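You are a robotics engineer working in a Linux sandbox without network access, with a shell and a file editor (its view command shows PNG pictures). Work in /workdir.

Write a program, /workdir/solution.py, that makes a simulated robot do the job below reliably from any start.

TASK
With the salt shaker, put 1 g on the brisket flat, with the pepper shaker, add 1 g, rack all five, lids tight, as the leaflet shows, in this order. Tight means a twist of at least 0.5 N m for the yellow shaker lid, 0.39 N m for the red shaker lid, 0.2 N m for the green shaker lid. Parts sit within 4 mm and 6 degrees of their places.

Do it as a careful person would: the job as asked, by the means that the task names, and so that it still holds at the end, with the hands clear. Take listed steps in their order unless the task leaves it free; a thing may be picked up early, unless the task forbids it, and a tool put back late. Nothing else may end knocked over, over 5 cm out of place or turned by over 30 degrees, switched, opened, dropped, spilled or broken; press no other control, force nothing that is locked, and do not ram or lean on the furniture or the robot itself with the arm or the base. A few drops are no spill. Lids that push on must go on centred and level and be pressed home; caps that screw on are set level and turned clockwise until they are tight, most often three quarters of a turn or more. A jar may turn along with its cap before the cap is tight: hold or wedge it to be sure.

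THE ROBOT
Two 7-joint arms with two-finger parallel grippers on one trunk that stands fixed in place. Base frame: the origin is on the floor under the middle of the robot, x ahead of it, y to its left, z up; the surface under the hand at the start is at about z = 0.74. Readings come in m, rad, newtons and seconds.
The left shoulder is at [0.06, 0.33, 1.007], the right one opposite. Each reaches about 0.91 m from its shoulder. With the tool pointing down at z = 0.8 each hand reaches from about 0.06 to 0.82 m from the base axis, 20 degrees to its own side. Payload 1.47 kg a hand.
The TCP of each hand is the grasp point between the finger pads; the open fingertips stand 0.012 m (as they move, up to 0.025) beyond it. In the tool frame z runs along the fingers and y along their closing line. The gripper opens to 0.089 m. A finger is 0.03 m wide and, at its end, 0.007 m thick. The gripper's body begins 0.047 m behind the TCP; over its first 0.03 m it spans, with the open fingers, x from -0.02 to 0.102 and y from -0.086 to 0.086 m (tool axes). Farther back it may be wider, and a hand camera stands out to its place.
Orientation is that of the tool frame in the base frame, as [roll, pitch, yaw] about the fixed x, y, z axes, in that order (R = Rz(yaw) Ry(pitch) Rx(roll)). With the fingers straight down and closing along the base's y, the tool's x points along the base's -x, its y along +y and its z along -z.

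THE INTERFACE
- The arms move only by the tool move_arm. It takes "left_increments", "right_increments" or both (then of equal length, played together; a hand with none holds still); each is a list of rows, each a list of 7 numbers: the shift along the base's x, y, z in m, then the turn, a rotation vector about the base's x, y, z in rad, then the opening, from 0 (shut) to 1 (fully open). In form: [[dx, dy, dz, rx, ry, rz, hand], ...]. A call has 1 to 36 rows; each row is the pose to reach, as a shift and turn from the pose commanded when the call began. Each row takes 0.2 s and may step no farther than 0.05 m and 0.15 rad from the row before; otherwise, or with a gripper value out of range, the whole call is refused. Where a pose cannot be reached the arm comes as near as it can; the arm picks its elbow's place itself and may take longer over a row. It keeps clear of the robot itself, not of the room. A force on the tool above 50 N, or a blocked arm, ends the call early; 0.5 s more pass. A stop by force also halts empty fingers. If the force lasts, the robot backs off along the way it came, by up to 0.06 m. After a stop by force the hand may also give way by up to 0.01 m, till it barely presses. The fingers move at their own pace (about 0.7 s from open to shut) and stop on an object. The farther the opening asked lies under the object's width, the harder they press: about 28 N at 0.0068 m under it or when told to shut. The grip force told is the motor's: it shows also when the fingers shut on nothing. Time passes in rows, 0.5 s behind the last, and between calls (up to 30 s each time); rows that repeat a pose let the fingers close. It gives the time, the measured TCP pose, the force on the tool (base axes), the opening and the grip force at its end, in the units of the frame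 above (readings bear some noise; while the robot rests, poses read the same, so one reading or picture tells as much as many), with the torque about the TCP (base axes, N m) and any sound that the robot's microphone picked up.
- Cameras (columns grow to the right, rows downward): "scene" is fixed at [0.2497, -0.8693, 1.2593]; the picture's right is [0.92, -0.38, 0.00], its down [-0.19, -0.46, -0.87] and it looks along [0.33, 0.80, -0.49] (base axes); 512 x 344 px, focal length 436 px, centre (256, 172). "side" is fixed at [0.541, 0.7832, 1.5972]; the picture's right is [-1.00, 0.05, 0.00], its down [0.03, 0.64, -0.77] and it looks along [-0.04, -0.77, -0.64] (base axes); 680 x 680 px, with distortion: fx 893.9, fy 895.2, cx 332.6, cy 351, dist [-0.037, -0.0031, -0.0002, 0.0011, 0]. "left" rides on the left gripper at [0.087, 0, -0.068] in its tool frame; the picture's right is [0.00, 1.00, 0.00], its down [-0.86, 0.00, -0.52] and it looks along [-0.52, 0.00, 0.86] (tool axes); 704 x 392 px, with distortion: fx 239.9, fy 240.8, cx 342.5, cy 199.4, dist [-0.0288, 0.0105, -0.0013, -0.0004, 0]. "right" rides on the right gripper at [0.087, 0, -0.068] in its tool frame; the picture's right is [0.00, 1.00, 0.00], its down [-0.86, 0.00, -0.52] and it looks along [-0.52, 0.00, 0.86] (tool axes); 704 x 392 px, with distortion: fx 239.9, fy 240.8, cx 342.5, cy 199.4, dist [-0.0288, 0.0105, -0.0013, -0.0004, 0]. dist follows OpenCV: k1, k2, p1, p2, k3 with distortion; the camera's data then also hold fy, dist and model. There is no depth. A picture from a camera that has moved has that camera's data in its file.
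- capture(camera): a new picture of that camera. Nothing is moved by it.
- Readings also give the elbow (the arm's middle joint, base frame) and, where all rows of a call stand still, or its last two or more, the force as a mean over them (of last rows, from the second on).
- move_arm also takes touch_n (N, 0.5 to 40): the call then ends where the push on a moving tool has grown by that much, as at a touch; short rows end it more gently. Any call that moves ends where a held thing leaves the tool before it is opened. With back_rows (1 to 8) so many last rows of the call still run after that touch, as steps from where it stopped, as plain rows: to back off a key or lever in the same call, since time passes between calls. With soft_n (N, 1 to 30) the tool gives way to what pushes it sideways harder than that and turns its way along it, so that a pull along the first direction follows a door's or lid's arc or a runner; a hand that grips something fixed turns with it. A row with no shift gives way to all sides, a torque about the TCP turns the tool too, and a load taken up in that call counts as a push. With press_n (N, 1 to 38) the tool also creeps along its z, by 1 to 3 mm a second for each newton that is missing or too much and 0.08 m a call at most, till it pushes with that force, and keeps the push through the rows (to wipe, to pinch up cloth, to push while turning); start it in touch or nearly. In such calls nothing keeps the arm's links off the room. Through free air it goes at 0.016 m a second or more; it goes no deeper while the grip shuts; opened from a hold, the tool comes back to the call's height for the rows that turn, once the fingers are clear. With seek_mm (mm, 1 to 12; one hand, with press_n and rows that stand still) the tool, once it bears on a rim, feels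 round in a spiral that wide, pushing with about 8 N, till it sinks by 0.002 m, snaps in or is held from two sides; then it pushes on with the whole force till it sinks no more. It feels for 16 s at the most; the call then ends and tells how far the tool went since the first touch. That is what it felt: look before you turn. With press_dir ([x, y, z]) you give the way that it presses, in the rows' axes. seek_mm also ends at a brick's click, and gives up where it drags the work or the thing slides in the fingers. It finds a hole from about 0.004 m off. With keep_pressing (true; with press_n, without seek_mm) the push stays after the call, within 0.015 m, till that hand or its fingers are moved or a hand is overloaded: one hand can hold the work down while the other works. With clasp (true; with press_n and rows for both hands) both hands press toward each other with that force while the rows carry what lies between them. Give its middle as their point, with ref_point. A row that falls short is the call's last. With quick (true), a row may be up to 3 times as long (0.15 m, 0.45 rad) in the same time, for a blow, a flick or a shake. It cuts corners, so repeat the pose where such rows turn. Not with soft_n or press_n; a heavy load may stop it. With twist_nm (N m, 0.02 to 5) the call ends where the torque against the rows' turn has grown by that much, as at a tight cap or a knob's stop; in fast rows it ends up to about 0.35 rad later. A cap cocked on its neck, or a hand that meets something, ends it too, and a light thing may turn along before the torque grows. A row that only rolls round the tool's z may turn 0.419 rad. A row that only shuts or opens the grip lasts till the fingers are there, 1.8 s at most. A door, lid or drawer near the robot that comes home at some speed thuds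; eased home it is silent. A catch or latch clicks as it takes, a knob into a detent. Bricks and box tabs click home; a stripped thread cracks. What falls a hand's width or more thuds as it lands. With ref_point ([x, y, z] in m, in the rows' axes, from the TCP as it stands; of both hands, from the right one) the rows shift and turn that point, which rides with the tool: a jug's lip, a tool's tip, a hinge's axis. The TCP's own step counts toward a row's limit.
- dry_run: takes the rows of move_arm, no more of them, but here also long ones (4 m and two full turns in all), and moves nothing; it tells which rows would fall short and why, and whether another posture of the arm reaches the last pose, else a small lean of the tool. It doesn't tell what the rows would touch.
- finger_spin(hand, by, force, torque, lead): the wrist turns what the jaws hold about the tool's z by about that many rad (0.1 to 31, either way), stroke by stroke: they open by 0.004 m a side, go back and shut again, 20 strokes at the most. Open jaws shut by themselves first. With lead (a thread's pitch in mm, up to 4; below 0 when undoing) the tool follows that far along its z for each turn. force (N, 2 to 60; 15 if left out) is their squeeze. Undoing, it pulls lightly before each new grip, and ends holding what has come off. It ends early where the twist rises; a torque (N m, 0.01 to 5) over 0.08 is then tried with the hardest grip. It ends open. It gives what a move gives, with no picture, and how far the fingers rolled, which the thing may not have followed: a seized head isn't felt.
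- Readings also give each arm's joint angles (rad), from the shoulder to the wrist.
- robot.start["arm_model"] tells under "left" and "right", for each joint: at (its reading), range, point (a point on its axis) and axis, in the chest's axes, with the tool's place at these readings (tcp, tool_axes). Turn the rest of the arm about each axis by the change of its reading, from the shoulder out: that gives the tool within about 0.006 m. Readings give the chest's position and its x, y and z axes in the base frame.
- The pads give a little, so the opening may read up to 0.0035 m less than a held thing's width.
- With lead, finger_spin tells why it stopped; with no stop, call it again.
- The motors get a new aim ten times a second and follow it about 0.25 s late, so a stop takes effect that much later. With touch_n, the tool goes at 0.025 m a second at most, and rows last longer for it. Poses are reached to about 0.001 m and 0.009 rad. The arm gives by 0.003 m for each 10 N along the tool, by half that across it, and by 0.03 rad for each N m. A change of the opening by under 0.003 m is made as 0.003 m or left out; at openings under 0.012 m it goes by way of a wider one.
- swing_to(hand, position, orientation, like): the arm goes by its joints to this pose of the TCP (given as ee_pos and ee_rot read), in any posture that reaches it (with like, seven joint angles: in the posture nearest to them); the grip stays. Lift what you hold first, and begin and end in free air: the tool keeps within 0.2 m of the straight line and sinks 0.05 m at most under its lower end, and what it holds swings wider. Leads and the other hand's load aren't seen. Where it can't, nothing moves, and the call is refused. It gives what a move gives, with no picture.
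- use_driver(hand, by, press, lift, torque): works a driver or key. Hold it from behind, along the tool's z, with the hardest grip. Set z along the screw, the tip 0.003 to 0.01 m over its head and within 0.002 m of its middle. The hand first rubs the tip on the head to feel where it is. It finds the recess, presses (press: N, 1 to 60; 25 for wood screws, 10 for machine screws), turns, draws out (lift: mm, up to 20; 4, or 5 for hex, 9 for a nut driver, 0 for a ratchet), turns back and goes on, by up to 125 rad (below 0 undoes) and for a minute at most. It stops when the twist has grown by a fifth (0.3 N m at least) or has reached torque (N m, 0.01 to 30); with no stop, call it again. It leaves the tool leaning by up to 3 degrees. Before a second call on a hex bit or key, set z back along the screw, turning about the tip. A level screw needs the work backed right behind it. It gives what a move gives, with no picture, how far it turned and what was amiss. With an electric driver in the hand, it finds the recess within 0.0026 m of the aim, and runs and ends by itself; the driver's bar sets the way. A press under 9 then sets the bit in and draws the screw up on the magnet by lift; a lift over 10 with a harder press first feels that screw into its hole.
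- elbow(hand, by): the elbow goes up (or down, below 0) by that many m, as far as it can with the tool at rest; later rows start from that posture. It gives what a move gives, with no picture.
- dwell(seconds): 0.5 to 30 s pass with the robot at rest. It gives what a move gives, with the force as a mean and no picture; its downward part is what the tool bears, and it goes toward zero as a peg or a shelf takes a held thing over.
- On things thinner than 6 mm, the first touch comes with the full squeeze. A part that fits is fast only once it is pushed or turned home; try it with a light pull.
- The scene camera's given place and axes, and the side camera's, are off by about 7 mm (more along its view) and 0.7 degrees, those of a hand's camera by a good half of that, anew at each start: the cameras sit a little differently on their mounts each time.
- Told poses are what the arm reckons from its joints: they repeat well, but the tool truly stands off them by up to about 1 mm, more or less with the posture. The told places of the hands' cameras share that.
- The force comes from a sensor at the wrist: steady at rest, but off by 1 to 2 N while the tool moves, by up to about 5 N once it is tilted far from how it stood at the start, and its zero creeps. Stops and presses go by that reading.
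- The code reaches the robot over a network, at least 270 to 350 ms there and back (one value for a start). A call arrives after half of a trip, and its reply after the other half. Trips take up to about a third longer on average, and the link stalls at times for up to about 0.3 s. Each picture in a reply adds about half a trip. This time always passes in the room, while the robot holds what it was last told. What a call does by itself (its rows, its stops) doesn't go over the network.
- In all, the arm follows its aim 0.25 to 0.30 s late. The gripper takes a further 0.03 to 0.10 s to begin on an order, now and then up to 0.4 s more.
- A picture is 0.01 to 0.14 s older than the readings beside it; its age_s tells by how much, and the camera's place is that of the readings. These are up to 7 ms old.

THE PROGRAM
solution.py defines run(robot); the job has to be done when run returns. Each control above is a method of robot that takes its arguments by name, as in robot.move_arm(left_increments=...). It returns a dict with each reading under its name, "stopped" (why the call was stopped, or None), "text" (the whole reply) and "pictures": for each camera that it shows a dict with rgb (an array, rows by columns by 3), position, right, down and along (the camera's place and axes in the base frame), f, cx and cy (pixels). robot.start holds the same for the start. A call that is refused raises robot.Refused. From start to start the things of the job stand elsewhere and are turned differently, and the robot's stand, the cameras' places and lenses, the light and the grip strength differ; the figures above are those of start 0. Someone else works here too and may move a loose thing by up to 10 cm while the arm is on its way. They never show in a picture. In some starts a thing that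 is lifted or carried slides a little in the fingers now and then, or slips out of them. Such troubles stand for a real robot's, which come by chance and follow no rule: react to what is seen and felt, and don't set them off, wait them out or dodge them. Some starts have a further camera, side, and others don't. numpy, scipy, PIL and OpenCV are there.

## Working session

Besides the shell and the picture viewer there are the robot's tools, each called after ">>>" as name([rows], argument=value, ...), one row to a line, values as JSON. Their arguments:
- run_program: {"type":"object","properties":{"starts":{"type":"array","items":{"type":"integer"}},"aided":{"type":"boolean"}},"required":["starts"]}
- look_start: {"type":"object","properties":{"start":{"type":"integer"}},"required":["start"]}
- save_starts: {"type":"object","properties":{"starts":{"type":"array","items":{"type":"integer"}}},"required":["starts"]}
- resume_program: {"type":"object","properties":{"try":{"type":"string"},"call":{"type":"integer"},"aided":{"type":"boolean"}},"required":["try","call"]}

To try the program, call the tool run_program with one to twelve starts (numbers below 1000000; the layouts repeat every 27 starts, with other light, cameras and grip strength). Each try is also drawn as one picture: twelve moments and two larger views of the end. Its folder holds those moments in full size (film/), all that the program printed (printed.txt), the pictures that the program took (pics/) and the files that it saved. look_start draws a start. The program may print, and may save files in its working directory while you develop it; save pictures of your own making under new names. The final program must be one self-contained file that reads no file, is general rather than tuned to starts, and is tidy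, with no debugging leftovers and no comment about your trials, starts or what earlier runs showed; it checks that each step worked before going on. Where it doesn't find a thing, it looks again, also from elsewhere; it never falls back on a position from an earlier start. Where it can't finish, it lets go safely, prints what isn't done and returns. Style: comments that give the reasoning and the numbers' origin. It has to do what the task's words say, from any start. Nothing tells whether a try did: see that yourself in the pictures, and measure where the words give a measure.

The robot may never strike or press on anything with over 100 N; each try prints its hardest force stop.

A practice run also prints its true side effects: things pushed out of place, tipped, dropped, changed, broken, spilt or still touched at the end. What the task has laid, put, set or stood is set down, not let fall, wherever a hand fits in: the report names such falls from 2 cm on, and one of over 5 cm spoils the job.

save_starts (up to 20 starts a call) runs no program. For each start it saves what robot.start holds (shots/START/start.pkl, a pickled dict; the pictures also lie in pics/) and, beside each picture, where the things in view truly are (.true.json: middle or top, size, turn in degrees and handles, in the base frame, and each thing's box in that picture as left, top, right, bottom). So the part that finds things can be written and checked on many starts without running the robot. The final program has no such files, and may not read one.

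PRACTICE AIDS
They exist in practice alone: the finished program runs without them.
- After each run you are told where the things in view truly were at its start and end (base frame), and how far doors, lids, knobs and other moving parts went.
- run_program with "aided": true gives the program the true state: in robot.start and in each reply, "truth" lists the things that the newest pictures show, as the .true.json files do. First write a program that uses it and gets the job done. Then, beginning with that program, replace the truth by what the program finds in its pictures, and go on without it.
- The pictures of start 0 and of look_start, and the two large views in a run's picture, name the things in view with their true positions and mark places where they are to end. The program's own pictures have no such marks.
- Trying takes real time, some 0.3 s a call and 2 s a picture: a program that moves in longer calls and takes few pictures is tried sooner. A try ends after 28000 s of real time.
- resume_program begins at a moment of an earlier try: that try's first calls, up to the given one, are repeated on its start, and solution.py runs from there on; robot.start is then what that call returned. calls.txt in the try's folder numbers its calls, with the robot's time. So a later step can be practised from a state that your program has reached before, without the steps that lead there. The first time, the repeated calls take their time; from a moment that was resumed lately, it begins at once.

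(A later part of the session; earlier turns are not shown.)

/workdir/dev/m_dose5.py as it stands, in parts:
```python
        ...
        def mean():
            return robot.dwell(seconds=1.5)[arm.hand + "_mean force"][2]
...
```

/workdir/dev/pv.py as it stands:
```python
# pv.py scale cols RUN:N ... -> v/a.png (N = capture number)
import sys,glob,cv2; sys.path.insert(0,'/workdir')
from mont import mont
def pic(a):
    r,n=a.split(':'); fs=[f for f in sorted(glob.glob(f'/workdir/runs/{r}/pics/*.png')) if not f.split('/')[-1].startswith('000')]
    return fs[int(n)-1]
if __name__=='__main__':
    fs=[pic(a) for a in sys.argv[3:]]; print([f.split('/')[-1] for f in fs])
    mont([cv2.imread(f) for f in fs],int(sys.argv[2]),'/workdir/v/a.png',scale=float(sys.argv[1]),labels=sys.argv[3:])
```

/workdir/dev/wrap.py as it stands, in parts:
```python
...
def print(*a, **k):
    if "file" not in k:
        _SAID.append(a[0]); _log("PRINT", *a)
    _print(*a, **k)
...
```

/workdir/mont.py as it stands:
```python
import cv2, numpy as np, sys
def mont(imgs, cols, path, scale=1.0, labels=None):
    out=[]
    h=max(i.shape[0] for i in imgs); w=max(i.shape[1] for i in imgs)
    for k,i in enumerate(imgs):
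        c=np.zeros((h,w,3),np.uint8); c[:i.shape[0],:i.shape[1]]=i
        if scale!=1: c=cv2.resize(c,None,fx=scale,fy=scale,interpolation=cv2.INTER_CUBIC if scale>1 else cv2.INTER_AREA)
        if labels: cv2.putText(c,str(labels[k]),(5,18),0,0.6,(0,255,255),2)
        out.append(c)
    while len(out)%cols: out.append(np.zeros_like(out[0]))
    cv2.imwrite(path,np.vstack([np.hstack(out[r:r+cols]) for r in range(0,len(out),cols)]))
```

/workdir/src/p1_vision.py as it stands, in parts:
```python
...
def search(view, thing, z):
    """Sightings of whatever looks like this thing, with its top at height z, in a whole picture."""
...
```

>>> run_program(starts=[243,248,252,261,262,264,245,251,256,233,266,259], aided=true)

```text
start 243: the program ran to its end; ended at 953 s after 410 calls; force stops 0; side effects: none; picture: runs/030_start243/film.png
truly, at the start (base frame, m): salt shaker middle [0.45, -0.261, 0.787], turned 135.0 degrees; brisket flat middle [0.555, -0.491, 0.761]; pepper shaker middle [0.537, -0.258, 0.787], turned 74.0 degrees; spice caddy middle [0.681, -0.221, 0.757], turned -99.0 degrees; garlic shaker middle [0.472, -0.127, 0.79], turned -164.0 degrees; paprika shaker middle [0.669, -0.034, 0.79], turned 176.0 degrees; thyme shaker middle [0.631, 0.137, 0.79], turned 157.0 degrees; white shaker lid middle [0.462, -0.021, 0.748], turned -75.0 degrees; black shaker lid middle [0.554, 0.075, 0.748], turned -86.0 degrees; yellow shaker lid middle [0.772, 0.111, 0.748], turned -88.0 degrees; red shaker lid middle [0.698, 0.058, 0.748], turned -106.0 degrees; green shaker lid middle [0.743, -0.02, 0.748], turned -89.0 degrees; zucchini slice middle [0.599, 0.63, 0.76], turned 7.0 degrees; skewer pan middle [0.613, 0.48, 0.752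], turned -90.0 degrees; white prep board middle [0.635, 0.705, 0.744], turned -90.0 degrees; small sheet pan middle [0.563, -0.491, 0.749], turned -99.0 degrees
truly, at the end (base frame, m): salt shaker middle [0.46, -0.271, 0.787], turned 129.0 degrees; brisket flat middle [0.555, -0.491, 0.761]; pepper shaker middle [0.537, -0.258, 0.787], turned 74.0 degrees; spice caddy middle [0.681, -0.221, 0.757], turned -99.0 degrees; garlic shaker middle [0.472, -0.127, 0.79], turned -164.0 degrees; paprika shaker middle [0.669, -0.034, 0.79], turned 176.0 degrees; thyme shaker middle [0.631, 0.137, 0.79], turned 157.0 degrees; white shaker lid middle [0.462, -0.021, 0.748], turned -75.0 degrees; black shaker lid middle [0.554, 0.075, 0.748], turned -86.0 degrees; yellow shaker lid middle [0.772, 0.111, 0.748], turned -88.0 degrees; red shaker lid middle [0.698, 0.058, 0.748], turned -106.0 degrees; green shaker lid middle [0.743, -0.02, 0.748], turned -89.0 degrees; small sheet pan middle [0.563, -0.491, 0.749], turned -99.0 degrees; white prep board middle [0.635, 0.705, 0.744], turned -90.0 degrees

start 248: the program ran to its end; ended at 1024 s after 426 calls; force stops 0; side effects: none; picture: runs/030_start248/film.png
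truly, at the start (base frame, m): salt shaker middle [0.586, -0.112, 0.787], turned -36.0 degrees; brisket flat middle [0.661, -0.391, 0.761]; pepper shaker middle [0.49, -0.039, 0.787], turned -128.0 degrees; spice caddy middle [0.728, -0.114, 0.757], turned -98.0 degrees; garlic shaker middle [0.495, 0.121, 0.79], turned -98.0 degrees; paprika shaker middle [0.486, -0.125, 0.79], turned -33.0 degrees; thyme shaker middle [0.686, 0.28, 0.79], turned -20.0 degrees; white shaker lid middle [0.58, 0.075, 0.748], turned -90.0 degrees; black shaker lid middle [0.63, 0.16, 0.748], turned -90.0 degrees; yellow shaker lid middle [0.738, 0.057, 0.748], turned -108.0 degrees; red shaker lid middle [0.716, 0.156, 0.748], turned -91.0 degrees; green shaker lid middle [0.82, 0.122, 0.748], turned -86.0 degrees; small sheet pan middle [0.669, -0.389, 0.749], turned -91.0 degrees; skewer crown middle [0.665, 0.38, 0.757], turned -90.0 degrees; steel skewer middle [0.765, 0.306, 0.818], turned -90.0 degrees
truly, at the end (base frame, m): salt shaker middle [0.466, -0.25, 0.787], turned -79.0 degrees; brisket flat middle [0.661, -0.391, 0.761]; pepper shaker middle [0.49, -0.039, 0.787], turned -128.0 degrees; spice caddy middle [0.728, -0.114, 0.757], turned -98.0 degrees; garlic shaker middle [0.495, 0.121, 0.79], turned -98.0 degrees; paprika shaker middle [0.486, -0.125, 0.79], turned -33.0 degrees; thyme shaker middle [0.686, 0.28, 0.79], turned -20.0 degrees; white shaker lid middle [0.58, 0.075, 0.748], turned -90.0 degrees; black shaker lid middle [0.63, 0.16, 0.748], turned -90.0 degrees; yellow shaker lid middle [0.738, 0.057, 0.748], turned -108.0 degrees; red shaker lid middle [0.716, 0.156, 0.748], turned -91.0 degrees; green shaker lid middle [0.82, 0.122, 0.748], turned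 -86.0 degrees; small sheet pan middle [0.669, -0.389, 0.749], turned -91.0 degrees

start 252: the program ran to its end; ended at 993 s after 426 calls; force stops 0; side effects: none; picture: runs/030_start252/film.png
truly, at the start (base frame, m): salt shaker middle [0.502, -0.04, 0.787], turned 37.0 degrees; brisket flat middle [0.615, -0.344, 0.761]; pepper shaker middle [0.465, -0.162, 0.787], turned 49.0 degrees; spice caddy middle [0.693, -0.052, 0.757], turned -94.0 degrees; garlic shaker middle [0.454, 0.052, 0.79], turned -116.0 degrees; paprika shaker middle [0.672, 0.171, 0.79], turned -125.0 degrees; thyme shaker middle [0.787, 0.297, 0.79], turned -18.0 degrees; white shaker lid middle [0.575, 0.113, 0.748], turned -100.0 degrees; black shaker lid middle [0.517, 0.198, 0.748], turned -77.0 degrees; yellow shaker lid middle [0.745, 0.21, 0.748], turned -90.0 degrees; red shaker lid middle [0.662, 0.239, 0.748], turned -79.0 degrees; green shaker lid middle [0.836, 0.144, 0.748], turned -84.0 degrees; small sheet pan middle [0.623, -0.343, 0.749], turned -93.0 degrees; skewer pan middle [0.613, 0.63, 0.752], turned -90.0 degrees; zucchini slice middle [0.598, 0.78, 0.76], turned 7.0 degrees; skewer crown middle [0.615, 0.43, 0.757], turned -90.0 degrees
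truly, at the end (base frame, m): salt shaker middle [0.495, -0.049, 0.787], turned 20.0 degrees; brisket flat middle [0.615, -0.344, 0.761]; pepper shaker middle [0.465, -0.162, 0.787], turned 49.0 degrees; spice caddy middle [0.693, -0.052, 0.757], turned -94.0 degrees; garlic shaker middle [0.454, 0.052, 0.79], turned -116.0 degrees; paprika shaker middle [0.672, 0.171, 0.79], turned -125.0 degrees; thyme shaker middle [0.787, 0.297, 0.79], turned -18.0 degrees; white shaker lid middle [0.575, 0.113, 0.748], turned -100.0 degrees; black shaker lid middle [0.517, 0.198, 0.748], turned -77.0 degrees; yellow shaker lid middle [0.745, 0.21, 0.748], turned -90.0 degrees; red shaker lid middle [0.662, 0.239, 0.748], turned -79.0 degrees; green shaker lid middle [0.836, 0.144, 0.748], turned -84.0 degrees; small sheet pan middle [0.623, -0.343, 0.749], turned -93.0 degrees; skewer crown middle [0.615, 0.43, 0.757], turned -90.0 degrees; skewer pan middle [0.613, 0.63, 0.752], turned -90.0 degrees; leaflet middle [0.894, -0.126, 0.873], turned -91.0 degrees

start 261: the program ran to its end; ended at 963 s after 410 calls; force stops 0; side effects: none; picture: runs/030_start261/film.png
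truly, at the start (base frame, m): salt shaker middle [0.479, -0.113, 0.787], turned 6.0 degrees; brisket flat middle [0.632, -0.335, 0.761]; pepper shaker middle [0.499, 0.069, 0.787], turned -123.0 degrees; spice caddy middle [0.677, -0.083, 0.757], turned -86.0 degrees; garlic shaker middle [0.647, 0.311, 0.79], turned 144.0 degrees; paprika shaker middle [0.413, 0.172, 0.79], turned 159.0 degrees; thyme shaker middle [0.387, 0.023, 0.79], turned 124.0 degrees; white shaker lid middle [0.618, 0.115, 0.748], turned -99.0 degrees; black shaker lid middle [0.532, 0.243, 0.748], turned -83.0 degrees; yellow shaker lid middle [0.737, 0.259, 0.748], turned -72.0 degrees; red shaker lid middle [0.646, 0.197, 0.748], turned -97.0 degrees; green shaker lid middle [0.753, 0.132, 0.748], turned -99.0 degrees; small sheet pan middle [0.64, -0.334, 0.749], turned -92.0 degrees; leaflet middle [0.898, -0.096, 0.873], turned -90.0 degrees; skewer crown middle [0.615, 0.43, 0.757], turned -90.0 degrees
truly, at the end (base frame, m): salt shaker middle [0.493, -0.119, 0.787], turned -3.0 degrees; brisket flat middle [0.632, -0.335, 0.761]; pepper shaker middle [0.499, 0.069, 0.787], turned -123.0 degrees; spice caddy middle [0.677, -0.083, 0.757], turned -86.0 degrees; garlic shaker middle [0.647, 0.311, 0.79], turned 144.0 degrees; paprika shaker middle [0.413, 0.172, 0.79], turned 159.0 degrees; thyme shaker middle [0.387, 0.023, 0.79], turned 124.0 degrees; white shaker lid middle [0.618, 0.115, 0.748], turned -99.0 degrees; black shaker lid middle [0.532, 0.243, 0.748], turned -83.0 degrees; yellow shaker lid middle [0.737, 0.259, 0.748], turned -72.0 degrees; red shaker lid middle [0.646, 0.197, 0.748], turned -97.0 degrees; green shaker lid middle [0.753, 0.132, 0.748], turned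 -99.0 degrees; small sheet pan middle [0.64, -0.334, 0.749], turned -92.0 degrees; skewer crown middle [0.615, 0.43, 0.757], turned -90.0 degrees; skewer pan middle [0.613, 0.63, 0.752], turned -90.0 degrees; leaflet middle [0.898, -0.096, 0.873], turned -90.0 degrees

start 262: the program ran to its end; ended at 959 s after 410 calls; force stops 0; side effects: none; picture: runs/030_start262/film.png
truly, at the start (base frame, m): salt shaker middle [0.404, -0.257, 0.787], turned 177.0 degrees; brisket flat middle [0.625, -0.422, 0.761]; pepper shaker middle [0.605, 0.032, 0.787], turned -122.0 degrees; spice caddy middle [0.677, -0.163, 0.757], turned -93.0 degrees; garlic shaker middle [0.461, -0.126, 0.79], turned 27.0 degrees; paprika shaker middle [0.434, 0.034, 0.79], turned 0.0 degrees; thyme shaker middle [0.774, 0.099, 0.79], turned 154.0 degrees; white shaker lid middle [0.519, -0.011, 0.748], turned -100.0 degrees; black shaker lid middle [0.564, 0.108, 0.748], turned -88.0 degrees; yellow shaker lid middle [0.735, 0.189, 0.748], turned -81.0 degrees; red shaker lid middle [0.65, 0.156, 0.748], turned -90.0 degrees; green shaker lid middle [0.716, 0.005, 0.748], turned -96.0 degrees; small sheet pan middle [0.633, -0.42, 0.749], turned -83.0 degrees; skewer crown middle [0.615, 0.33, 0.757], turned -90.0 degrees; steel skewer middle [0.715, 0.256, 0.818], turned -90.0 degrees; steel skewer middle [0.715, 0.318, 0.818], turned -90.0 degrees
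truly, at the end (base frame, m): salt shaker middle [0.411, -0.259, 0.787], turned -168.0 degrees; brisket flat middle [0.625, -0.422, 0.761]; pepper shaker middle [0.605, 0.032, 0.787], turned -122.0 degrees; spice caddy middle [0.677, -0.163, 0.757], turned -93.0 degrees; garlic shaker middle [0.461, -0.126, 0.79], turned 27.0 degrees; paprika shaker middle [0.434, 0.034, 0.79], turned 0.0 degrees; thyme shaker middle [0.774, 0.099, 0.79], turned 154.0 degrees; white shaker lid middle [0.519, -0.011, 0.748], turned -100.0 degrees; black shaker lid middle [0.564, 0.108, 0.748], turned -88.0 degrees; yellow shaker lid middle [0.735, 0.189, 0.748], turned -81.0 degrees; red shaker lid middle [0.65, 0.156, 0.748], turned -90.0 degrees; green shaker lid middle [0.716, 0.005, 0.748], turned -96.0 degrees; small sheet pan middle [0.633, -0.42, 0.749], turned -83.0 degrees; skewer pan middle [0.613, 0.53, 0.752], turned -90.0 degrees

start 264: the program ran to its end; ended at 967 s after 416 calls; force stops 0; side effects: none; picture: runs/030_start264/film.png
truly, at the start (base frame, m): salt shaker middle [0.445, 0.011, 0.787], turned -65.0 degrees; brisket flat middle [0.55, -0.393, 0.761]; pepper shaker middle [0.516, -0.133, 0.787], turned -108.0 degrees; spice caddy middle [0.698, -0.11, 0.757], turned -96.0 degrees; garlic shaker middle [0.559, -0.006, 0.79], turned -162.0 degrees; paprika shaker middle [0.42, -0.183, 0.79], turned -55.0 degrees; thyme shaker middle [0.473, 0.207, 0.79], turned 104.0 degrees; white shaker lid middle [0.57, 0.074, 0.748], turned -103.0 degrees; black shaker lid middle [0.563, 0.161, 0.748], turned -85.0 degrees; yellow shaker lid middle [0.779, 0.159, 0.748], turned -97.0 degrees; red shaker lid middle [0.654, 0.085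, 0.748], turned -89.0 degrees; green shaker lid middle [0.763, 0.066, 0.748], turned -103.0 degrees; skewer crown middle [0.615, 0.38, 0.757], turned -90.0 degrees; steel skewer middle [0.715, 0.306, 0.818], turned -90.0 degrees; small sheet pan middle [0.558, -0.393, 0.749], turned -96.0 degrees; steel skewer middle [0.715, 0.368, 0.818], turned -90.0 degrees
truly, at the end (base frame, m): salt shaker middle [0.456, 0.002, 0.787], turned -66.0 degrees; brisket flat middle [0.55, -0.393, 0.761]; pepper shaker middle [0.516, -0.133, 0.787], turned -108.0 degrees; spice caddy middle [0.698, -0.11, 0.757], turned -96.0 degrees; garlic shaker middle [0.559, -0.006, 0.79], turned -162.0 degrees; paprika shaker middle [0.42, -0.183, 0.79], turned -55.0 degrees; thyme shaker middle [0.473, 0.207, 0.79], turned 104.0 degrees; white shaker lid middle [0.57, 0.074, 0.748], turned -103.0 degrees; black shaker lid middle [0.563, 0.161, 0.748], turned -85.0 degrees; yellow shaker lid middle [0.779, 0.159, 0.748], turned -97.0 degrees; red shaker lid middle [0.654, 0.085, 0.748], turned -89.0 degrees; green shaker lid middle [0.763, 0.066, 0.748], turned -103.0 degrees; skewer pan middle [0.613, 0.58, 0.752], turned -90.0 degrees; zucchini slice middle [0.598, 0.73, 0.76], turned 7.0 degrees; skewer crown middle [0.615, 0.38, 0.757], turned -90.0 degrees

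start 245: the program ran to its end; ended at 1213 s after 466 calls; force stops 0; side effects: none; picture: runs/030_start245/film.png
truly, at the start (base frame, m): salt shaker middle [0.496, -0.147, 0.787], turned 70.0 degrees; brisket flat middle [0.543, -0.41, 0.761]; pepper shaker middle [0.438, -0.011, 0.787], turned -125.0 degrees; spice caddy middle [0.699, -0.162, 0.757], turned -87.0 degrees; garlic shaker middle [0.541, -0.063, 0.79], turned -93.0 degrees; paprika shaker middle [0.859, 0.158, 0.79], turned 127.0 degrees; thyme shaker middle [0.407, 0.09, 0.79], turned 131.0 degrees; white shaker lid middle [0.548, 0.017, 0.748], turned -80.0 degrees; black shaker lid middle [0.576, 0.119, 0.748], turned -92.0 degrees; yellow shaker lid middle [0.768, 0.097, 0.748], turned -93.0 degrees; red shaker lid middle [0.698, 0.106, 0.748], turned -93.0 degrees; green shaker lid middle [0.681, 0.011, 0.748], turned -90.0 degrees; small sheet pan middle [0.55, -0.409, 0.749], turned -89.0 degrees; skewer crown middle [0.615, 0.33, 0.757], turned -90.0 degrees
truly, at the end (base frame, m): salt shaker middle [0.496, -0.147, 0.787], turned 70.0 degrees; brisket flat middle [0.543, -0.41, 0.761]; pepper shaker middle [0.443, -0.012, 0.787], turned -127.0 degrees; spice caddy middle [0.699, -0.162, 0.757], turned -87.0 degrees; garlic shaker middle [0.541, -0.063, 0.79], turned -93.0 degrees; paprika shaker middle [0.859, 0.158, 0.79], turned 127.0 degrees; thyme shaker middle [0.407, 0.09, 0.79], turned 131.0 degrees; white shaker lid middle [0.548, 0.017, 0.748], turned -80.0 degrees; black shaker lid middle [0.576, 0.119, 0.748], turned -92.0 degrees; yellow shaker lid middle [0.768, 0.097, 0.748], turned -93.0 degrees; red shaker lid middle [0.698, 0.106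, 0.748], turned -93.0 degrees; green shaker lid middle [0.681, 0.011, 0.748], turned -90.0 degrees; skewer pan middle [0.613, 0.53, 0.752], turned -90.0 degrees; steel skewer middle [0.715, 0.256, 0.818], turned -90.0 degrees; skewer crown middle [0.615, 0.33, 0.757], turned -90.0 degrees

start 251: the program ran to its end; ended at 1214 s after 466 calls; force stops 0; side effects: none; picture: runs/030_start251/film.png
truly, at the start (base frame, m): salt shaker middle [0.381, -0.12, 0.787], turned 97.0 degrees; brisket flat middle [0.565, -0.401, 0.761]; pepper shaker middle [0.519, -0.205, 0.787], turned 149.0 degrees; spice caddy middle [0.694, -0.107, 0.757], turned -96.0 degrees; garlic shaker middle [0.465, 0.055, 0.79], turned -155.0 degrees; paprika shaker middle [0.579, 0.26, 0.79], turned -59.0 degrees; thyme shaker middle [0.819, 0.167, 0.79], turned 174.0 degrees; white shaker lid middle [0.548, 0.058, 0.748], turned -113.0 degrees; black shaker lid middle [0.562, 0.16, 0.748], turned -90.0 degrees; yellow shaker lid middle [0.71, 0.234, 0.748], turned -69.0 degrees; red shaker lid middle [0.657, 0.145, 0.748], turned -113.0 degrees; green shaker lid middle [0.753, 0.081, 0.748], turned -84.0 degrees; small sheet pan middle [0.573, -0.4, 0.749], turned -93.0 degrees; skewer pan middle [0.613, 0.58, 0.752], turned -90.0 degrees; zucchini slice middle [0.598, 0.73, 0.76], turned 7.0 degrees; skewer crown middle [0.615, 0.38, 0.757], turned -90.0 degrees
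truly, at the end (base frame, m): salt shaker middle [0.381, -0.12, 0.787], turned 97.0 degrees; brisket flat middle [0.565, -0.401, 0.761]; pepper shaker middle [0.516, -0.207, 0.787], turned 120.0 degrees; spice caddy middle [0.694, -0.107, 0.757], turned -96.0 degrees; garlic shaker middle [0.465, 0.055, 0.79], turned -155.0 degrees; paprika shaker middle [0.579, 0.26, 0.79], turned -59.0 degrees; thyme shaker middle [0.819, 0.167, 0.79], turned 174.0 degrees; white shaker lid middle [0.548, 0.058, 0.748], turned -113.0 degrees; black shaker lid middle [0.562, 0.16, 0.748], turned -90.0 degrees; yellow shaker lid middle [0.71, 0.234, 0.748], turned -69.0 degrees; red shaker lid middle [0.657, 0.145, 0.748], turned -113.0 degrees; green shaker lid middle [0.753, 0.081, 0.748], turned -84.0 degrees; small sheet pan middle [0.573, -0.4, 0.749], turned -93.0 degrees; leaflet middle [0.896, -0.15, 0.873], turned -90.0 degrees; skewer pan middle [0.613, 0.58, 0.752], turned -90.0 degrees; zucchini slice middle [0.598, 0.73, 0.76], turned 7.0 degrees

start 256: the program ran to its end; ended at 1291 s after 498 calls; force stops 0; side effects: none; picture: runs/030_start256/film.png
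truly, at the start (base frame, m): salt shaker middle [0.451, -0.075, 0.787], turned -15.0 degrees; brisket flat middle [0.619, -0.472, 0.761]; pepper shaker middle [0.488, -0.304, 0.787], turned 163.0 degrees; spice caddy middle [0.661, -0.199, 0.757], turned -72.0 degrees; garlic shaker middle [0.497, 0.094, 0.79], turned 171.0 degrees; paprika shaker middle [0.495, -0.229, 0.79], turned -93.0 degrees; thyme shaker middle [0.621, -0.025, 0.79], turned 7.0 degrees; white shaker lid middle [0.519, -0.018, 0.748], turned -104.0 degrees; black shaker lid middle [0.584, 0.062, 0.748], turned -89.0 degrees; yellow shaker lid middle [0.74, 0.13, 0.748], turned -81.0 degrees; red shaker lid middle [0.665, 0.047, 0.748], turned -94.0 degrees; green shaker lid middle [0.77, -0.022, 0.748], turned -90.0 degrees; steel skewer middle [0.715, 0.206, 0.818], turned -90.0 degrees; skewer crown middle [0.615, 0.28, 0.757], turned -90.0 degrees; steel skewer middle [0.715, 0.268, 0.818], turned -90.0 degrees; steel skewer middle [0.715, 0.33, 0.818], turned -90.0 degrees
truly, at the end (base frame, m): salt shaker middle [0.451, -0.075, 0.787], turned -15.0 degrees; brisket flat middle [0.619, -0.472, 0.761]; pepper shaker middle [0.446, -0.301, 0.787], turned 80.0 degrees; spice caddy middle [0.661, -0.199, 0.757], turned -72.0 degrees; garlic shaker middle [0.497, 0.094, 0.79], turned 171.0 degrees; paprika shaker middle [0.495, -0.229, 0.79], turned -93.0 degrees; thyme shaker middle [0.621, -0.025, 0.79], turned 7.0 degrees; white shaker lid middle [0.519, -0.018, 0.748], turned -104.0 degrees; black shaker lid middle [0.584, 0.062, 0.748], turned -89.0 degrees; yellow shaker lid middle [0.74, 0.13, 0.748], turned -81.0 degrees; red shaker lid middle [0.665, 0.047, 0.748], turned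 -94.0 degrees; green shaker lid middle [0.77, -0.022, 0.748], turned -90.0 degrees; small sheet pan middle [0.627, -0.47, 0.749], turned -86.0 degrees; zucchini slice middle [0.598, 0.63, 0.76], turned 7.0 degrees; skewer pan middle [0.613, 0.48, 0.752], turned -90.0 degrees; white prep board middle [0.635, 0.705, 0.744], turned -90.0 degrees

start 233: the program ran to its end; ended at 1986 s after 850 calls; force stops 0; side effects: se pepper is still touched; picture: runs/030_start233/film.png
truly, at the start (base frame, m): salt shaker middle [0.546, -0.113, 0.787], turned -54.0 degrees; brisket flat middle [0.624, -0.424, 0.761]; pepper shaker middle [0.356, -0.155, 0.787], turned 124.0 degrees; spice caddy middle [0.69, -0.164, 0.757], turned -85.0 degrees; garlic shaker middle [0.442, -0.018, 0.79], turned -162.0 degrees; paprika shaker middle [0.678, 0.017, 0.79], turned 11.0 degrees; thyme shaker middle [0.652, 0.199, 0.79], turned 91.0 degrees; white shaker lid middle [0.522, -0.013, 0.748], turned -73.0 degrees; black shaker lid middle [0.582, 0.113, 0.748], turned -105.0 degrees; yellow shaker lid middle [0.77, 0.111, 0.748], turned -95.0 degrees; red shaker lid middle [0.674, 0.126, 0.748], turned -96.0 degrees; green shaker lid middle [0.77, 0.028, 0.748], turned -90.0 degrees; skewer crown middle [0.615, 0.33, 0.757], turned -90.0 degrees; steel skewer middle [0.715, 0.256, 0.818], turned -90.0 degrees; steel skewer middle [0.715, 0.318, 0.818], turned -90.0 degrees; steel skewer middle [0.715, 0.38, 0.818], turned -90.0 degrees
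truly, at the end (base frame, m): salt shaker middle [0.546, -0.113, 0.787], turned -54.0 degrees; brisket flat middle [0.622, -0.429, 0.769]; pepper shaker middle [0.435, -0.217, 0.938], turned 150.0 degrees; spice caddy middle [0.69, -0.164, 0.757], turned -85.0 degrees; garlic shaker middle [0.442, -0.018, 0.79], turned -162.0 degrees; paprika shaker middle [0.678, 0.017, 0.79], turned 11.0 degrees; thyme shaker middle [0.652, 0.199, 0.79], turned 91.0 degrees; white shaker lid middle [0.522, -0.013, 0.748], turned -73.0 degrees; black shaker lid middle [0.582, 0.113, 0.748], turned -105.0 degrees; yellow shaker lid middle [0.77, 0.111, 0.748], turned -95.0 degrees; red shaker lid middle [0.674, 0.126, 0.748], turned -96.0 degrees; green shaker lid middle [0.77, 0.028, 0.748], turned -90.0 degrees; small sheet pan middle [0.631, -0.422, 0.749], turned -90.0 degrees; zucchini slice middle [0.598, 0.68, 0.76], turned 7.0 degrees; skewer pan middle [0.613, 0.53, 0.752], turned -90.0 degrees
Trouble: the pepper shaker slipped out of the fingers
Trouble: found no place to stand the pepper shaker
Trouble: found no place to stand the pepper shaker
Trouble: found no place to stand the pepper shaker
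Trouble: the pepper shaker slipped out of the fingers
Trouble: found no place to stand the pepper shaker
ABORTED

start 266: the program ran to its end; ended at 1245 s after 482 calls; force stops 0; side effects: none; picture: runs/030_start266/film.png
truly, at the start (base frame, m): salt shaker middle [0.363, -0.149, 0.787], turned 118.0 degrees; brisket flat middle [0.543, -0.412, 0.761]; pepper shaker middle [0.47, -0.21, 0.787], turned 71.0 degrees; spice caddy middle [0.691, -0.169, 0.757], turned -95.0 degrees; garlic shaker middle [0.533, -0.063, 0.79], turned -78.0 degrees; paprika shaker middle [0.694, 0.132, 0.79], turned 94.0 degrees; thyme shaker middle [0.611, 0.02, 0.79], turned -5.0 degrees; white shaker lid middle [0.439, -0.028, 0.748], turned -74.0 degrees; black shaker lid middle [0.507, 0.16, 0.748], turned -78.0 degrees; yellow shaker lid middle [0.762, 0.116, 0.748], turned -96.0 degrees; red shaker lid middle [0.701, 0.032, 0.748], turned -91.0 degrees; green shaker lid middle [0.77, 0.028, 0.748], turned -90.0 degrees; small sheet pan middle [0.551, -0.411, 0.749], turned -89.0 degrees; skewer crown middle [0.615, 0.33, 0.757], turned -90.0 degrees; steel skewer middle [0.715, 0.256, 0.818], turned -90.0 degrees; steel skewer middle [0.715, 0.318, 0.818], turned -90.0 degrees
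truly, at the end (base frame, m): salt shaker middle [0.363, -0.149, 0.787], turned 118.0 degrees; brisket flat middle [0.543, -0.412, 0.761]; pepper shaker middle [0.526, -0.235, 0.787], turned 117.0 degrees; spice caddy middle [0.691, -0.169, 0.757], turned -95.0 degrees; garlic shaker middle [0.533, -0.063, 0.79], turned -78.0 degrees; paprika shaker middle [0.694, 0.132, 0.79], turned 94.0 degrees; thyme shaker middle [0.611, 0.02, 0.79], turned -5.0 degrees; white shaker lid middle [0.439, -0.028, 0.748], turned -74.0 degrees; black shaker lid middle [0.507, 0.16, 0.748], turned -78.0 degrees; yellow shaker lid middle [0.762, 0.116, 0.748], turned -96.0 degrees; red shaker lid middle [0.701, 0.032, 0.748], turned -91.0 degrees; green shaker lid middle [0.77, 0.028, 0.748], turned -90.0 degrees; small sheet pan middle [0.551, -0.411, 0.749], turned -89.0 degrees; leaflet middle [0.896, -0.2, 0.873], turned -90.0 degrees; zucchini slice middle [0.598, 0.68, 0.76], turned 7.0 degrees; skewer pan middle [0.613, 0.53, 0.752], turned -90.0 degrees

start 259: the program ran to its end; ended at 1270 s after 522 calls; force stops 0; side effects: none; picture: runs/030_start259/film.png
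truly, at the start (base frame, m): salt shaker middle [0.412, -0.064, 0.787], turned 3.0 degrees; brisket flat middle [0.661, -0.404, 0.761]; pepper shaker middle [0.466, -0.318, 0.787], turned -159.0 degrees; spice caddy middle [0.69, -0.114, 0.757], turned -108.0 degrees; garlic shaker middle [0.566, 0.234, 0.79], turned -104.0 degrees; paprika shaker middle [0.532, -0.169, 0.79], turned 176.0 degrees; thyme shaker middle [0.876, 0.157, 0.79], turned 151.0 degrees; white shaker lid middle [0.534, 0.011, 0.748], turned -114.0 degrees; black shaker lid middle [0.546, 0.1, 0.748], turned -83.0 degrees; yellow shaker lid middle [0.687, 0.075, 0.748], turned -116.0 degrees; red shaker lid middle [0.667, 0.167, 0.748], turned -82.0 degrees; green shaker lid middle [0.804, 0.073, 0.748], turned -81.0 degrees; small sheet pan middle [0.669, -0.402, 0.749], turned -85.0 degrees; charcoal basket middle [0.482, -0.655, 0.77], turned 0.0 degrees; skewer pan middle [0.663, 0.58, 0.752], turned -90.0 degrees; skewer crown middle [0.665, 0.38, 0.757], turned -90.0 degrees
truly, at the end (base frame, m): salt shaker middle [0.412, -0.064, 0.787], turned 3.0 degrees; brisket flat middle [0.661, -0.404, 0.761]; pepper shaker middle [0.476, -0.338, 0.787], turned -137.0 degrees; spice caddy middle [0.69, -0.114, 0.757], turned -108.0 degrees; garlic shaker middle [0.566, 0.234, 0.79], turned -104.0 degrees; paprika shaker middle [0.532, -0.169, 0.79], turned 176.0 degrees; thyme shaker middle [0.876, 0.157, 0.79], turned 151.0 degrees; white shaker lid middle [0.534, 0.011, 0.748], turned -114.0 degrees; black shaker lid middle [0.546, 0.1, 0.748], turned -83.0 degrees; yellow shaker lid middle [0.687, 0.075, 0.748], turned -116.0 degrees; red shaker lid middle [0.667, 0.167, 0.748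], turned -82.0 degrees; green shaker lid middle [0.804, 0.073, 0.748], turned -81.0 degrees; small sheet pan middle [0.669, -0.402, 0.749], turned -85.0 degrees; charcoal basket middle [0.482, -0.655, 0.77], turned 0.0 degrees; skewer pan middle [0.663, 0.58, 0.752], turned -90.0 degrees
Trouble: the pepper shaker slipped out of the fingers
```

```bash
cd /workdir; python3 - <<'E'
import re,glob,numpy as np
for d in sorted(glob.glob('runs/030_*')):
    L=open(d+'/log.txt').read(); col=re.search(r'DOSE colour (\w+)',L)[1]
    W=[np.array(eval(x)) for x in re.findall(r'DOSE weights (\[.*?\])',L)]
    def rob(w):
        m=np.median(w); s=1.48*np.median(abs(w-m))+0.005; k=w[abs(w-m)<3*s]; return round(k.mean(),3),round(k.std()/np.sqrt(len(k)-1),3)
    print(d[-8:],col,[tuple(map(float,rob(w))) for w in W],re.findall(r'DOSE shaken (\d+)',L),re.findall(r'DOSE closeup (\d+)',L))
E
grep -n "PRINT\|^!\|^> \|DOSE s" runs/030_start233/log.txt | cut -c1-110 | sed -n 14,60p
```

```text
start233 black [(1.094, 0.007)] ['1', '6', '25', '25'] ['15', '16', '21', '22', '41', '42']
start243 white [(1.854, 0.035), (1.79, 0.016)] ['1', '3', '14'] ['15', '16', '21', '22', '27', '28', '33', '34']
start245 black [(1.139, 0.011), (1.023, 0.008)] ['1', '6', '25'] ['15', '16', '21', '22', '27', '28', '33', '34']
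start248 white [(1.824, 0.015), (1.777, 0.008)] ['1', '3', '14'] ['19', '20', '25', '26', '31', '32', '37', '38']
start251 black [(1.085, 0.004), (1.029, 0.003)] ['1', '6', '25'] ['15', '16', '21', '22', '27', '28', '33', '34']
start252 white [(1.814, 0.021), (1.791, 0.015)] ['1', '3', '14'] ['19', '20', '25', '26', '31', '32', '37', '38']
start256 black [(1.088, 0.018), (1.018, 0.016)] ['1', '6', '25'] ['19', '20', '25', '26', '31', '32', '37', '38']
start259 black [(1.091, 0.005), (1.03, 0.008)] ['1', '6', '25'] ['15', '16', '35', '36', '41', '42', '47', '48']
start261 white [(1.765, 0.037), (1.765, 0.017)] ['1', '3', '14'] ['15', '16', '21', '22', '27', '28', '33', '34']
start262 white [(1.837, 0.015), (1.764, 0.012)] ['1', '3', '14'] ['15', '16', '21', '22', '27', '28', '33', '34']
start264 white [(1.84, 0.012), (1.799, 0.013)] ['1', '3', '14'] ['15', '16', '21', '22', '28', '29', '34', '35']
start266 black [(1.09, 0.006), (1.024, 0.005)] ['1', '6', '25'] ['19', '20', '25', '26', '31', '32', '37', '38']
261:> reach_for pepper shaker _ t429
302:DOSE shaken 6 wall 864
303:> set_down right _ t559
327:> take pepper shaker _ t591
328:> reach_for pepper shaker _ t591
445:DOSE shaken 25 wall 2806
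446:> set_down right _ t1022
531:! set_down: found no place to stand the pepper shaker
532:PRINT Trouble: found no place to stand the pepper shaker
533:> clear_hands t1131
534:> set_down right _ t1131
607:! set_down: found no place to stand the pepper shaker
608:PRINT Trouble: found no place to stand the pepper shaker
609:> clear_hands t1217
610:> set_down right _ t1217
695:! set_down: found no place to stand the pepper shaker
696:PRINT Trouble: found no place to stand the pepper shaker
697:> clear_hands t1319
698:> set_down right _ t1319
733:! set_down: the pepper shaker slipped out of the fingers
734:PRINT Trouble: the pepper shaker slipped out of the fingers
735:> clear_hands t1359
738:> survey t1362
787:> take pepper shaker _ t1431
788:> reach_for pepper shaker _ t1431
905:DOSE shaken 25 wall 6736
906:> set_down right _ t1874
991:! set_down: found no place to stand the pepper shaker
992:PRINT Trouble: found no place to stand the pepper shaker
993:> clear_hands t1986
994:> set_down right _ t1986
995:PRINT ABORTED
```

```bash
cd /workdir; sed -n '296,345p;440,470p' runs/030_start233/log.txt | cut -c1-170
```

```text
  251 move r n28 t540.6 p[590.3,-426.2,958.7] F[0.5,-0.6,0.1] M[0.19,0.09,-0.04] w50.0    
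  252 move r n4 t542.3 p[613.4,-413.7,964.8] F[0.9,-0.7,0.0] M[0.19,0.12,-0.08] w50.0    
  253 move r n28 t548.8 p[609.2,-474.7,920.0] F[1.0,-1.3,0.0] M[0.19,0.1,-0.06] w50.0    
  254 move r n4 t550.5 p[633.1,-464.4,920.4] F[1.1,-1.5,-0.1] M[0.18,0.09,-0.08] w50.0    
  255 move r n28 t557.0 p[591.1,-426.2,958.1] F[0.9,-0.8,-0.2] M[0.17,0.1,-0.07] w50.0    
  256 move r n4 t558.7 p[613.9,-413.4,964.9] F[0.7,-0.6,-0.1] M[0.16,0.1,-0.06] w50.0    
DOSE shaken 6 wall 864
> set_down right _ t559
< placing (Hold(right lean 65 az -49 ret 0.0 cost 0.60),_) cpu 0.1
  258 move r n10 t562.1 p[367.0,-172.5,964.7] F[1.6,-0.3,0.9] M[0.23,0.29,-0.14] w50.0    
  259 capture right #40
  look  gr.r[1,0,0] re.r[0,-0,0] ye.r[-1,-0,0] bl.r[-1,0,0] wh.r[-0,-0,0] wh.s[-0,-1,0] | load bl.s[-0,-1,-0] dgrasp[0.0,0.1,0.1] cpu 0.3
  260 move r n4 t564.6 p[367.0,-172.5,852.3] F[1.3,-0.3,0.9] M[0.21,0.27,-0.12] w50.0    
  261 move r n18 t568.3 p[367.6,-172.9,793.4] F[1.1,-0.2,2.6] M[0.18,0.23,-0.1] w50.0 {'touch_n': 3} stopped in row 14 (right hand): the force on the tool changed by as m
  262 move r n1 t569.6 p[366.8,-171.7,793.5] F[1.0,-0.1,2.0] M[0.21,0.25,-0.09] w64.4    
  263 move r n7 t571.9 p[367.4,-173.0,965.1] F[1.6,0.0,2.0] M[0.2,0.28,-0.16] w64.4    
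  264 move r n2 t573.2 p[367.7,-172.7,999.9] F[1.5,-0.4,1.7] M[0.2,0.26,-0.13] w64.4    
  265 swin r n0 t577.3 p[572.9,-421.3,999.5] F[0.9,0.8,2.2] M[-0.11,0.3,-0.07] w64.4    q[-0.16,-0.16,-0.04,2.33,0.22,0.45,-0.36]
  266 move r n2 t578.6 p[572.7,-420.1,970.8] F[0.5,1.2,2.1] M[-0.16,0.23,-0.1] w64.4    
  267 move r n5 t580.5 p[572.6,-421.1,826.3] F[0.7,0.4,2.1] M[-0.05,0.26,-0.04] w88.8    
  268 move r n2 t581.8 p[573.1,-420.4,826.7] F[0.3,0.7,2.1] M[-0.08,0.22,-0.05] w88.8    
  269 capture right #41
DOSE closeup 41
  270 move r n3 t583.8 p[573.0,-420.3,867.5] F[0.3,0.7,2.3] M[-0.09,0.23,-0.06] w88.8    
  271 move r n5 t585.7 p[585.3,-421.4,856.7] F[-0.7,0.8,0.4] M[-0.12,-0.08,0.0] w88.8    
  272 move r n2 t587.0 p[585.2,-421.1,817.2] F[-0.6,0.8,0.4] M[-0.12,-0.08,0.0] w88.8    
  273 move r n2 t588.3 p[585.8,-420.2,817.3] F[-0.8,0.8,0.4] M[-0.12,-0.11,0.01] w88.8    
  274 capture right #42
DOSE closeup 42
  275 move r n5 t590.7 p[585.6,-420.3,967.2] F[-0.3,0.9,0.2] M[-0.13,-0.03,0.0] w88.8    
< side_hold Hold(right lean 65 az -49 ret 0.0 cost 0.60) cpu 0.3
> take pepper shaker _ t591
> reach_for pepper shaker _ t591
< side_hold Hold(right lean 65 az -49 ret 0.0 cost 0.60) cpu 0.3
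  276 swin r n0 t595.3 p[368.2,-172.9,965.2] F[1.1,-0.1,1.8] M[0.19,0.24,-0.1] w88.8    q[0.99,-0.16,0.11,2.5,-0.99,1.5,2.4]
  277 move r n2 t596.5 p[367.7,-171.5,965.2] F[1.2,0.0,1.9] M[0.2,0.26,-0.12] w88.8    
  278 capture right #43
  look  gr.r[1,0,0] re.r[0,0,0] ye.r[-1,-0,0] bl.r[-1,0,0] wh.r[-0,-0,0] bl.s[1,-0,0] wh.s[-0,-1,0]  cpu 0.1
  279 move r n4 t598.9 p[367.7,-173.6,851.3] F[1.2,-0.6,2.0] M[0.24,0.26,-0.07] w64.0    
  280 capture right #44
  look  wh.l[-1,-1,0] bl.r[-2,1,0] bl.s[1,-0,0] wh.s[-1,-1,0]  cpu 0.1
  281 move r n13 t602.9 p[367.9,-172.7,792.8] F[1.2,-0.4,2.1] M[0.23,0.27,-0.08] w64.0 {'touch_n': 4}   
< reach_for Hold(right lean 65 az -49 ret 0.0 cost 0.60) cpu 0.5
  282 move r n1 t604.8 p[367.8,-172.8,792.9] F[1.2,-0.4,2.0] M[0.24,0.26,-0.07] w50.0    
  283 move r n7 t607.1 p[368.1,-172.8,964.8] F[1.1,0.3,0.7] M[0.18,0.25,-0.13] w50.0    
  284 capture right #45
  look  gr.r[1,-0,0] re.r[0,-0,0] ye.r[-1,-0,0] bl.r[-1,0,0] wh.r[-0,-0,0] wh.s[-0,-1,0] | load bl.s[1,0,0] dgrasp[0.1,-0.6,0.2] cpu 0.4
< take right cpu 0.9
  286 move r n10 t611.2 p[614.3,-414.1,964.4] F[1.3,-0.6,-0.5] M[0.1,0.11,-0.12] w50.0    
  287 move r n28 t617.7 p[609.5,-474.5,919.5] F[1.4,-1.0,-0.3] M[0.15,0.09,-0.13] w50.0    
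  382 move r n4 t1005.1 p[613.5,-412.2,965.0] F[0.5,-0.7,-0.7] M[0.09,0.06,-0.02] w47.2    
  383 move r n28 t1011.6 p[609.0,-474.7,919.9] F[0.6,-0.8,-0.7] M[0.08,0.05,-0.04] w47.2    
  384 move r n4 t1013.3 p[632.9,-463.8,920.3] F[1.0,-0.8,-0.8] M[0.07,0.06,-0.08] w47.2    
  385 move r n28 t1019.8 p[590.6,-426.1,958.1] F[0.4,-0.6,-0.8] M[0.07,0.04,-0.02] w47.2    
  386 move r n4 t1021.5 p[613.7,-413.0,964.9] F[0.7,-0.3,-0.6] M[0.07,0.08,-0.08] w47.2    
DOSE shaken 25 wall 2806
> set_down right _ t1022
< placing (Hold(right lean 65 az -49 ret 0.0 cost 0.60),_) cpu 0.1
  388 move r n10 t1024.9 p[367.5,-173.2,965.1] F[0.7,-0.4,0.4] M[0.17,0.19,-0.04] w47.2    
  389 capture right #46
  look  gr.r[1,0,0] re.r[0,0,0] ye.r[-0,-0,0] bl.r[-1,0,0] wh.r[-0,-0,0] wh.s[-0,-1,0] | load bl.s[7,-7,22]tilt32 dgrasp[0.0,0.0,0.0] cpu 0.2
  390 move r n4 t1027.3 p[367.3,-173.0,851.5] F[1.1,0.0,0.2] M[0.14,0.2,-0.1] w47.2    
  391 move r n18 t1029.8 p[366.9,-173.2,819.9] F[0.9,0.0,1.0] M[0.15,0.21,-0.1] w47.2 {'touch_n': 3} stopped in row 9 (right hand): the force on the tool changed by as mu
  392 move r n5 t1031.8 p[366.9,-172.8,965.1] F[0.8,-0.1,0.1] M[0.14,0.17,-0.06] w47.2    
< placing (Hold(right lean 65 az -37 ret 0.0 cost 0.48),_) cpu 0.2
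  394 move r n3 t1033.8 p[415.3,-172.3,965.1] F[1.1,-0.1,1.2] M[0.19,0.32,-0.07] w47.2    
  395 capture right #47
  look  re.l[-2,-2,1] bl.l[-1,-2,1] gr.r[1,0,0] re.r[0,-0,0] ye.r[-0,-0,0] bl.r[-1,0,0] wh.r[-0,-0,0] re.s[-1,-1,-0] wh.s[-0,-1,0] | load bl.s[8,-5,22]tilt32 dgrasp[0.0,0
  396 move r n4 t1036.3 p[415.0,-171.6,851.7] F[1.0,0.0,1.1] M[0.17,0.31,-0.07] w47.2    
  397 move r n18 t1038.9 p[414.6,-171.6,820.0] F[1.6,0.4,2.5] M[0.18,0.29,-0.11] w47.2 {'touch_n': 3} stopped in row 9 (right hand): the force on the tool changed by as m
  398 move r n5 t1040.8 p[414.3,-172.6,964.6] F[1.2,-0.1,0.6] M[0.15,0.28,-0.09] w47.2    
< placing (Hold(right lean 65 az -40 ret 0.0 cost 0.50),_) cpu 0.1
  400 move r n2 t1042.5 p[415.2,-195.3,965.0] F[1.2,0.1,0.6] M[0.14,0.26,-0.11] w47.2    
  401 capture right #48
  look  gr.l[-2,-1,1] gr.r[0,0,0] re.r[0,0,0] ye.r[-0,-0,0] bl.r[-1,-0,0] wh.r[-0,-0,0] re.s[-1,-1,-0] wh.s[-0,-1,0] | load bl.s[7,-6,22]tilt32 dgrasp[0.0,0.0,0.0] cpu 0.
  402 move r n4 t1045.0 p[415.6,-197.1,851.5] F[1.1,0.4,0.9] M[0.15,0.29,-0.13] w47.2    
  403 move r n18 t1047.7 p[415.4,-197.1,819.6] F[0.9,0.3,1.7] M[0.15,0.27,-0.11] w47.6 {'touch_n': 3} stopped in row 9 (right hand): the force on the tool changed by as m
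  404 move r n5 t1049.5 p[414.5,-196.5,965.7] F[1.2,0.2,0.6] M[0.15,0.26,-0.12] w47.6    
< placing (Hold(right lean 65 az -33 ret 0.0 cost 0.48),_) cpu 0.1
  406 move r n3 t1051.5 p[414.3,-146.7,964.3] F[0.8,-0.1,0.8] M[0.14,0.27,-0.04] w47.6    
  407 capture right #49
```

```bash
cd /workdir; awk '/t611.2/{f=1} f&&/n4 /' runs/030_start233/log.txt | head -50 | grep -o "w[0-9.]* " | tr -d '\n'; echo; for d in runs/030_*; do echo -n "$d "; grep -o "load ...s\[[^]]*\]\(tilt[0-9]*\)\? dgrasp[^ ]*" $d/log.txt | sed 's/load //' | head -9 | tr '\n' ' '; echo; done | cut -c1-330; python3 dev/pv.py 0.75 3 030_start233:45 030_start233:46 030_start233:42 030_start251:15 030_start251:27 030_start251:28 030_start248:31 030_start248:32 030_start245:28 030_start256:32 030_start259:42 030_start266:32
```

```text
w50.0 w50.0 w50.0 w50.0 w50.0 w50.0 w49.6 w49.6 w49.6 w49.6 w49.6 w49.2 w49.2 w48.8 w48.8 w48.8 w48.8 w48.8 w48.8 w48.8 w48.8 w48.8 w48.4 w48.4 w48.4 w48.4 w48.4 w48.4 w48.4 w48.4 w48.4 w48.4 w48.4 w48.4 w48.4 w48.4 w48.4 w48.4 w48.4 w48.4 w48.4 w48.4 w48.4 w48.0 w47.6 w47.6 w47.2 w47.2 w47.2 w47.2 
runs/030_start233 bl.s[1,-0,0] dgrasp[-0.0,-0.9,-0.1] bl.s[0,-1,-6]tilt4 dgrasp[-9.9,0.8,2.2] bl.s[-0,-0,-0] dgrasp[-0.2,-0.6,-0.4] bl.s[-0,-1,-0] dgrasp[0.0,0.1,0.1] bl.s[1,0,0] dgrasp[0.1,-0.6,0.2] bl.s[7,-7,22]tilt32 dgrasp[0.0,0.0,0.0] bl.s[8,-5,22]tilt32 dgrasp[0.0,0.0,0.0] bl.s[7,-6,22]tilt32 dgrasp[0.0,0.0,0.0] bl.s[8,-5,
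runs/030_start243 wh.s[-1,-1,0] dgrasp[0.2,0.8,0.3] wh.s[-1,-1,3] dgrasp[-2.4,0.5,3.5] wh.s[-1,-1,0] dgrasp[0.1,0.8,0.2] wh.s[-0,-1,4]tilt2 dgrasp[5.3,0.4,-0.6] wh.s[-1,-1,0]tilt1 dgrasp[-0.2,1.2,-0.3] wh.s[-5,1,5]tilt4 dgrasp[-8.3,-0.3,9.5] 
runs/030_start245 bl.s[-1,-1,0] dgrasp[0.0,0.4,0.1] bl.s[-1,-1,-0] dgrasp[-0.0,0.7,-0.1] bl.s[-2,-1,-0] dgrasp[0.2,0.1,0.2] bl.s[-1,-1,-0] dgrasp[0.2,0.8,0.3] bl.s[-1,-1,-0] dgrasp[0.4,0.5,0.5] bl.s[-0,-1,0] dgrasp[0.5,0.4,0.7] 
runs/030_start248 wh.s[1,-0,0] dgrasp[0.4,0.4,0.0] wh.s[-1,0,-0] dgrasp[-0.7,-0.8,-0.0] wh.s[2,-0,0] dgrasp[0.4,0.2,0.6] wh.s[2,-1,1] dgrasp[-0.1,-0.2,-0.2] wh.s[1,-0,0] dgrasp[-0.1,0.2,-0.1] wh.s[2,-1,2]tilt1 dgrasp[1.4,-0.6,2.0] wh.s[1,-1,0] dgrasp[-0.1,0.5,-0.1] wh.s[0,1,2]tilt2 dgrasp[-8.0,-0.2,8.0] 
runs/030_start251 bl.s[0,1,0] dgrasp[-0.1,-0.6,-0.2] bl.s[0,1,0] dgrasp[0.1,0.1,0.2] bl.s[0,1,1] dgrasp[0.2,-0.0,0.3] bl.s[-0,-0,-0] dgrasp[0.2,-0.1,0.4] bl.s[1,1,0] dgrasp[0.0,-0.2,0.1] bl.s[0,1,-1]tilt1 dgrasp[0.1,0.0,0.1] 
runs/030_start252 wh.s[0,-1,1]tilt1 dgrasp[-0.2,0.8,-0.0] wh.s[-2,-3,-1] dgrasp[-1.4,-0.4,-0.0] wh.s[1,-1,0] dgrasp[0.1,0.2,0.3] wh.s[0,-1,-1] dgrasp[0.3,0.4,0.6] wh.s[1,-1,-0] dgrasp[0.2,0.6,0.4] wh.s[1,-0,0] dgrasp[0.1,0.2,0.3] wh.s[0,-1,-1] dgrasp[0.1,0.2,0.3] wh.s[2,0,6]tilt4 dgrasp[0.0,0.0,0.0] 
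runs/030_start256 bl.s[1,-0,-0]tilt1 dgrasp[-0.6,0.7,-0.0] bl.s[-1,0,-0]tilt1 dgrasp[-0.3,-1.0,-0.0] bl.s[0,-0,-0] dgrasp[0.1,-0.8,0.1] bl.s[0,-0,0] dgrasp[0.1,0.2,0.2] bl.s[0,0,-0] dgrasp[-0.0,-0.8,-0.1] bl.s[1,-0,-0] dgrasp[0.2,0.1,0.3] bl.s[1,0,-0] dgrasp[-0.1,-0.6,-0.1] bl.s[1,-0,-1] dgrasp[0.6,-0.2,0.8] bl.s[-1,-1,0] dgrasp
runs/030_start259 bl.s[-1,-0,0] dgrasp[0.2,0.9,0.3] bl.s[-1,-1,-0] dgrasp[0.1,-0.3,0.2] bl.s[-1,-0,0] dgrasp[-0.0,0.4,-0.0] bl.s[-1,-0,-1] dgrasp[-0.0,0.3,-0.0] bl.s[-1,-1,0] dgrasp[0.1,0.8,0.2] bl.s[3,-3,-2]tilt5 dgrasp[0.7,-0.2,0.9] 
runs/030_start261 wh.s[-0,-1,-0] dgrasp[0.1,0.2,0.3] wh.s[-1,0,-0] dgrasp[0.0,0.4,0.1] wh.s[-0,-0,0] dgrasp[0.0,1.0,0.1] wh.s[-1,-0,0] dgrasp[-0.0,-0.0,-0.0] wh.s[-0,0,-1] dgrasp[0.1,0.2,0.2] wh.s[-1,0,0] dgrasp[-0.0,0.2,-0.0] 
runs/030_start262 wh.s[0,-1,-0]tilt1 dgrasp[0.3,-0.5,0.7] wh.s[0,-0,0] dgrasp[-0.3,-0.1,-0.7] wh.s[1,0,0] dgrasp[0.2,-1.1,0.4] wh.s[0,-0,0] dgrasp[-0.2,0.5,-0.4] wh.s[1,-1,-0] dgrasp[0.1,-0.9,0.2] wh.s[1,-0,-2]tilt1 dgrasp[-9.1,0.4,2.7] 
runs/030_start264 wh.s[-2,-1,-0] dgrasp[-0.3,0.1,-0.6] wh.s[-1,-0,-0] dgrasp[0.2,0.6,0.5] wh.s[-1,-0,-0] dgrasp[0.1,-0.5,0.2] wh.s[-3,0,16]tilt7 dgrasp[0.0,0.0,0.0] wh.s[-4,-1,1]tilt4 dgrasp[-14.2,0.9,6.2] wh.s[-0,-1,-0] dgrasp[0.1,0.2,0.3] wh.s[-3,-1,2]tilt3 dgrasp[0.0,0.0,0.0] 
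runs/030_start266 bl.s[0,1,0] dgrasp[0.0,0.4,0.0] bl.s[1,0,0] dgrasp[-0.7,0.0,-0.0] bl.s[0,-0,0] dgrasp[0.1,-0.8,0.1] bl.s[1,-0,0] dgrasp[-0.0,0.6,-0.0] bl.s[0,-0,0] dgrasp[-0.1,-0.0,-0.2] bl.s[-0,0,-0] dgrasp[0.3,-0.1,0.6] bl.s[0,-0,-0] dgrasp[0.0,-0.6,0.0] bl.s[1,0,-1] dgrasp[0.6,0.6,0.9] 
['329_right.png', '444_right.png', '319_right.png', '159_right.png', '253_right.png', '258_right.png', '256_right.png', '261_right.png', '260_right.png', '274_right.png', '317_right.png', '274_right.png']
```

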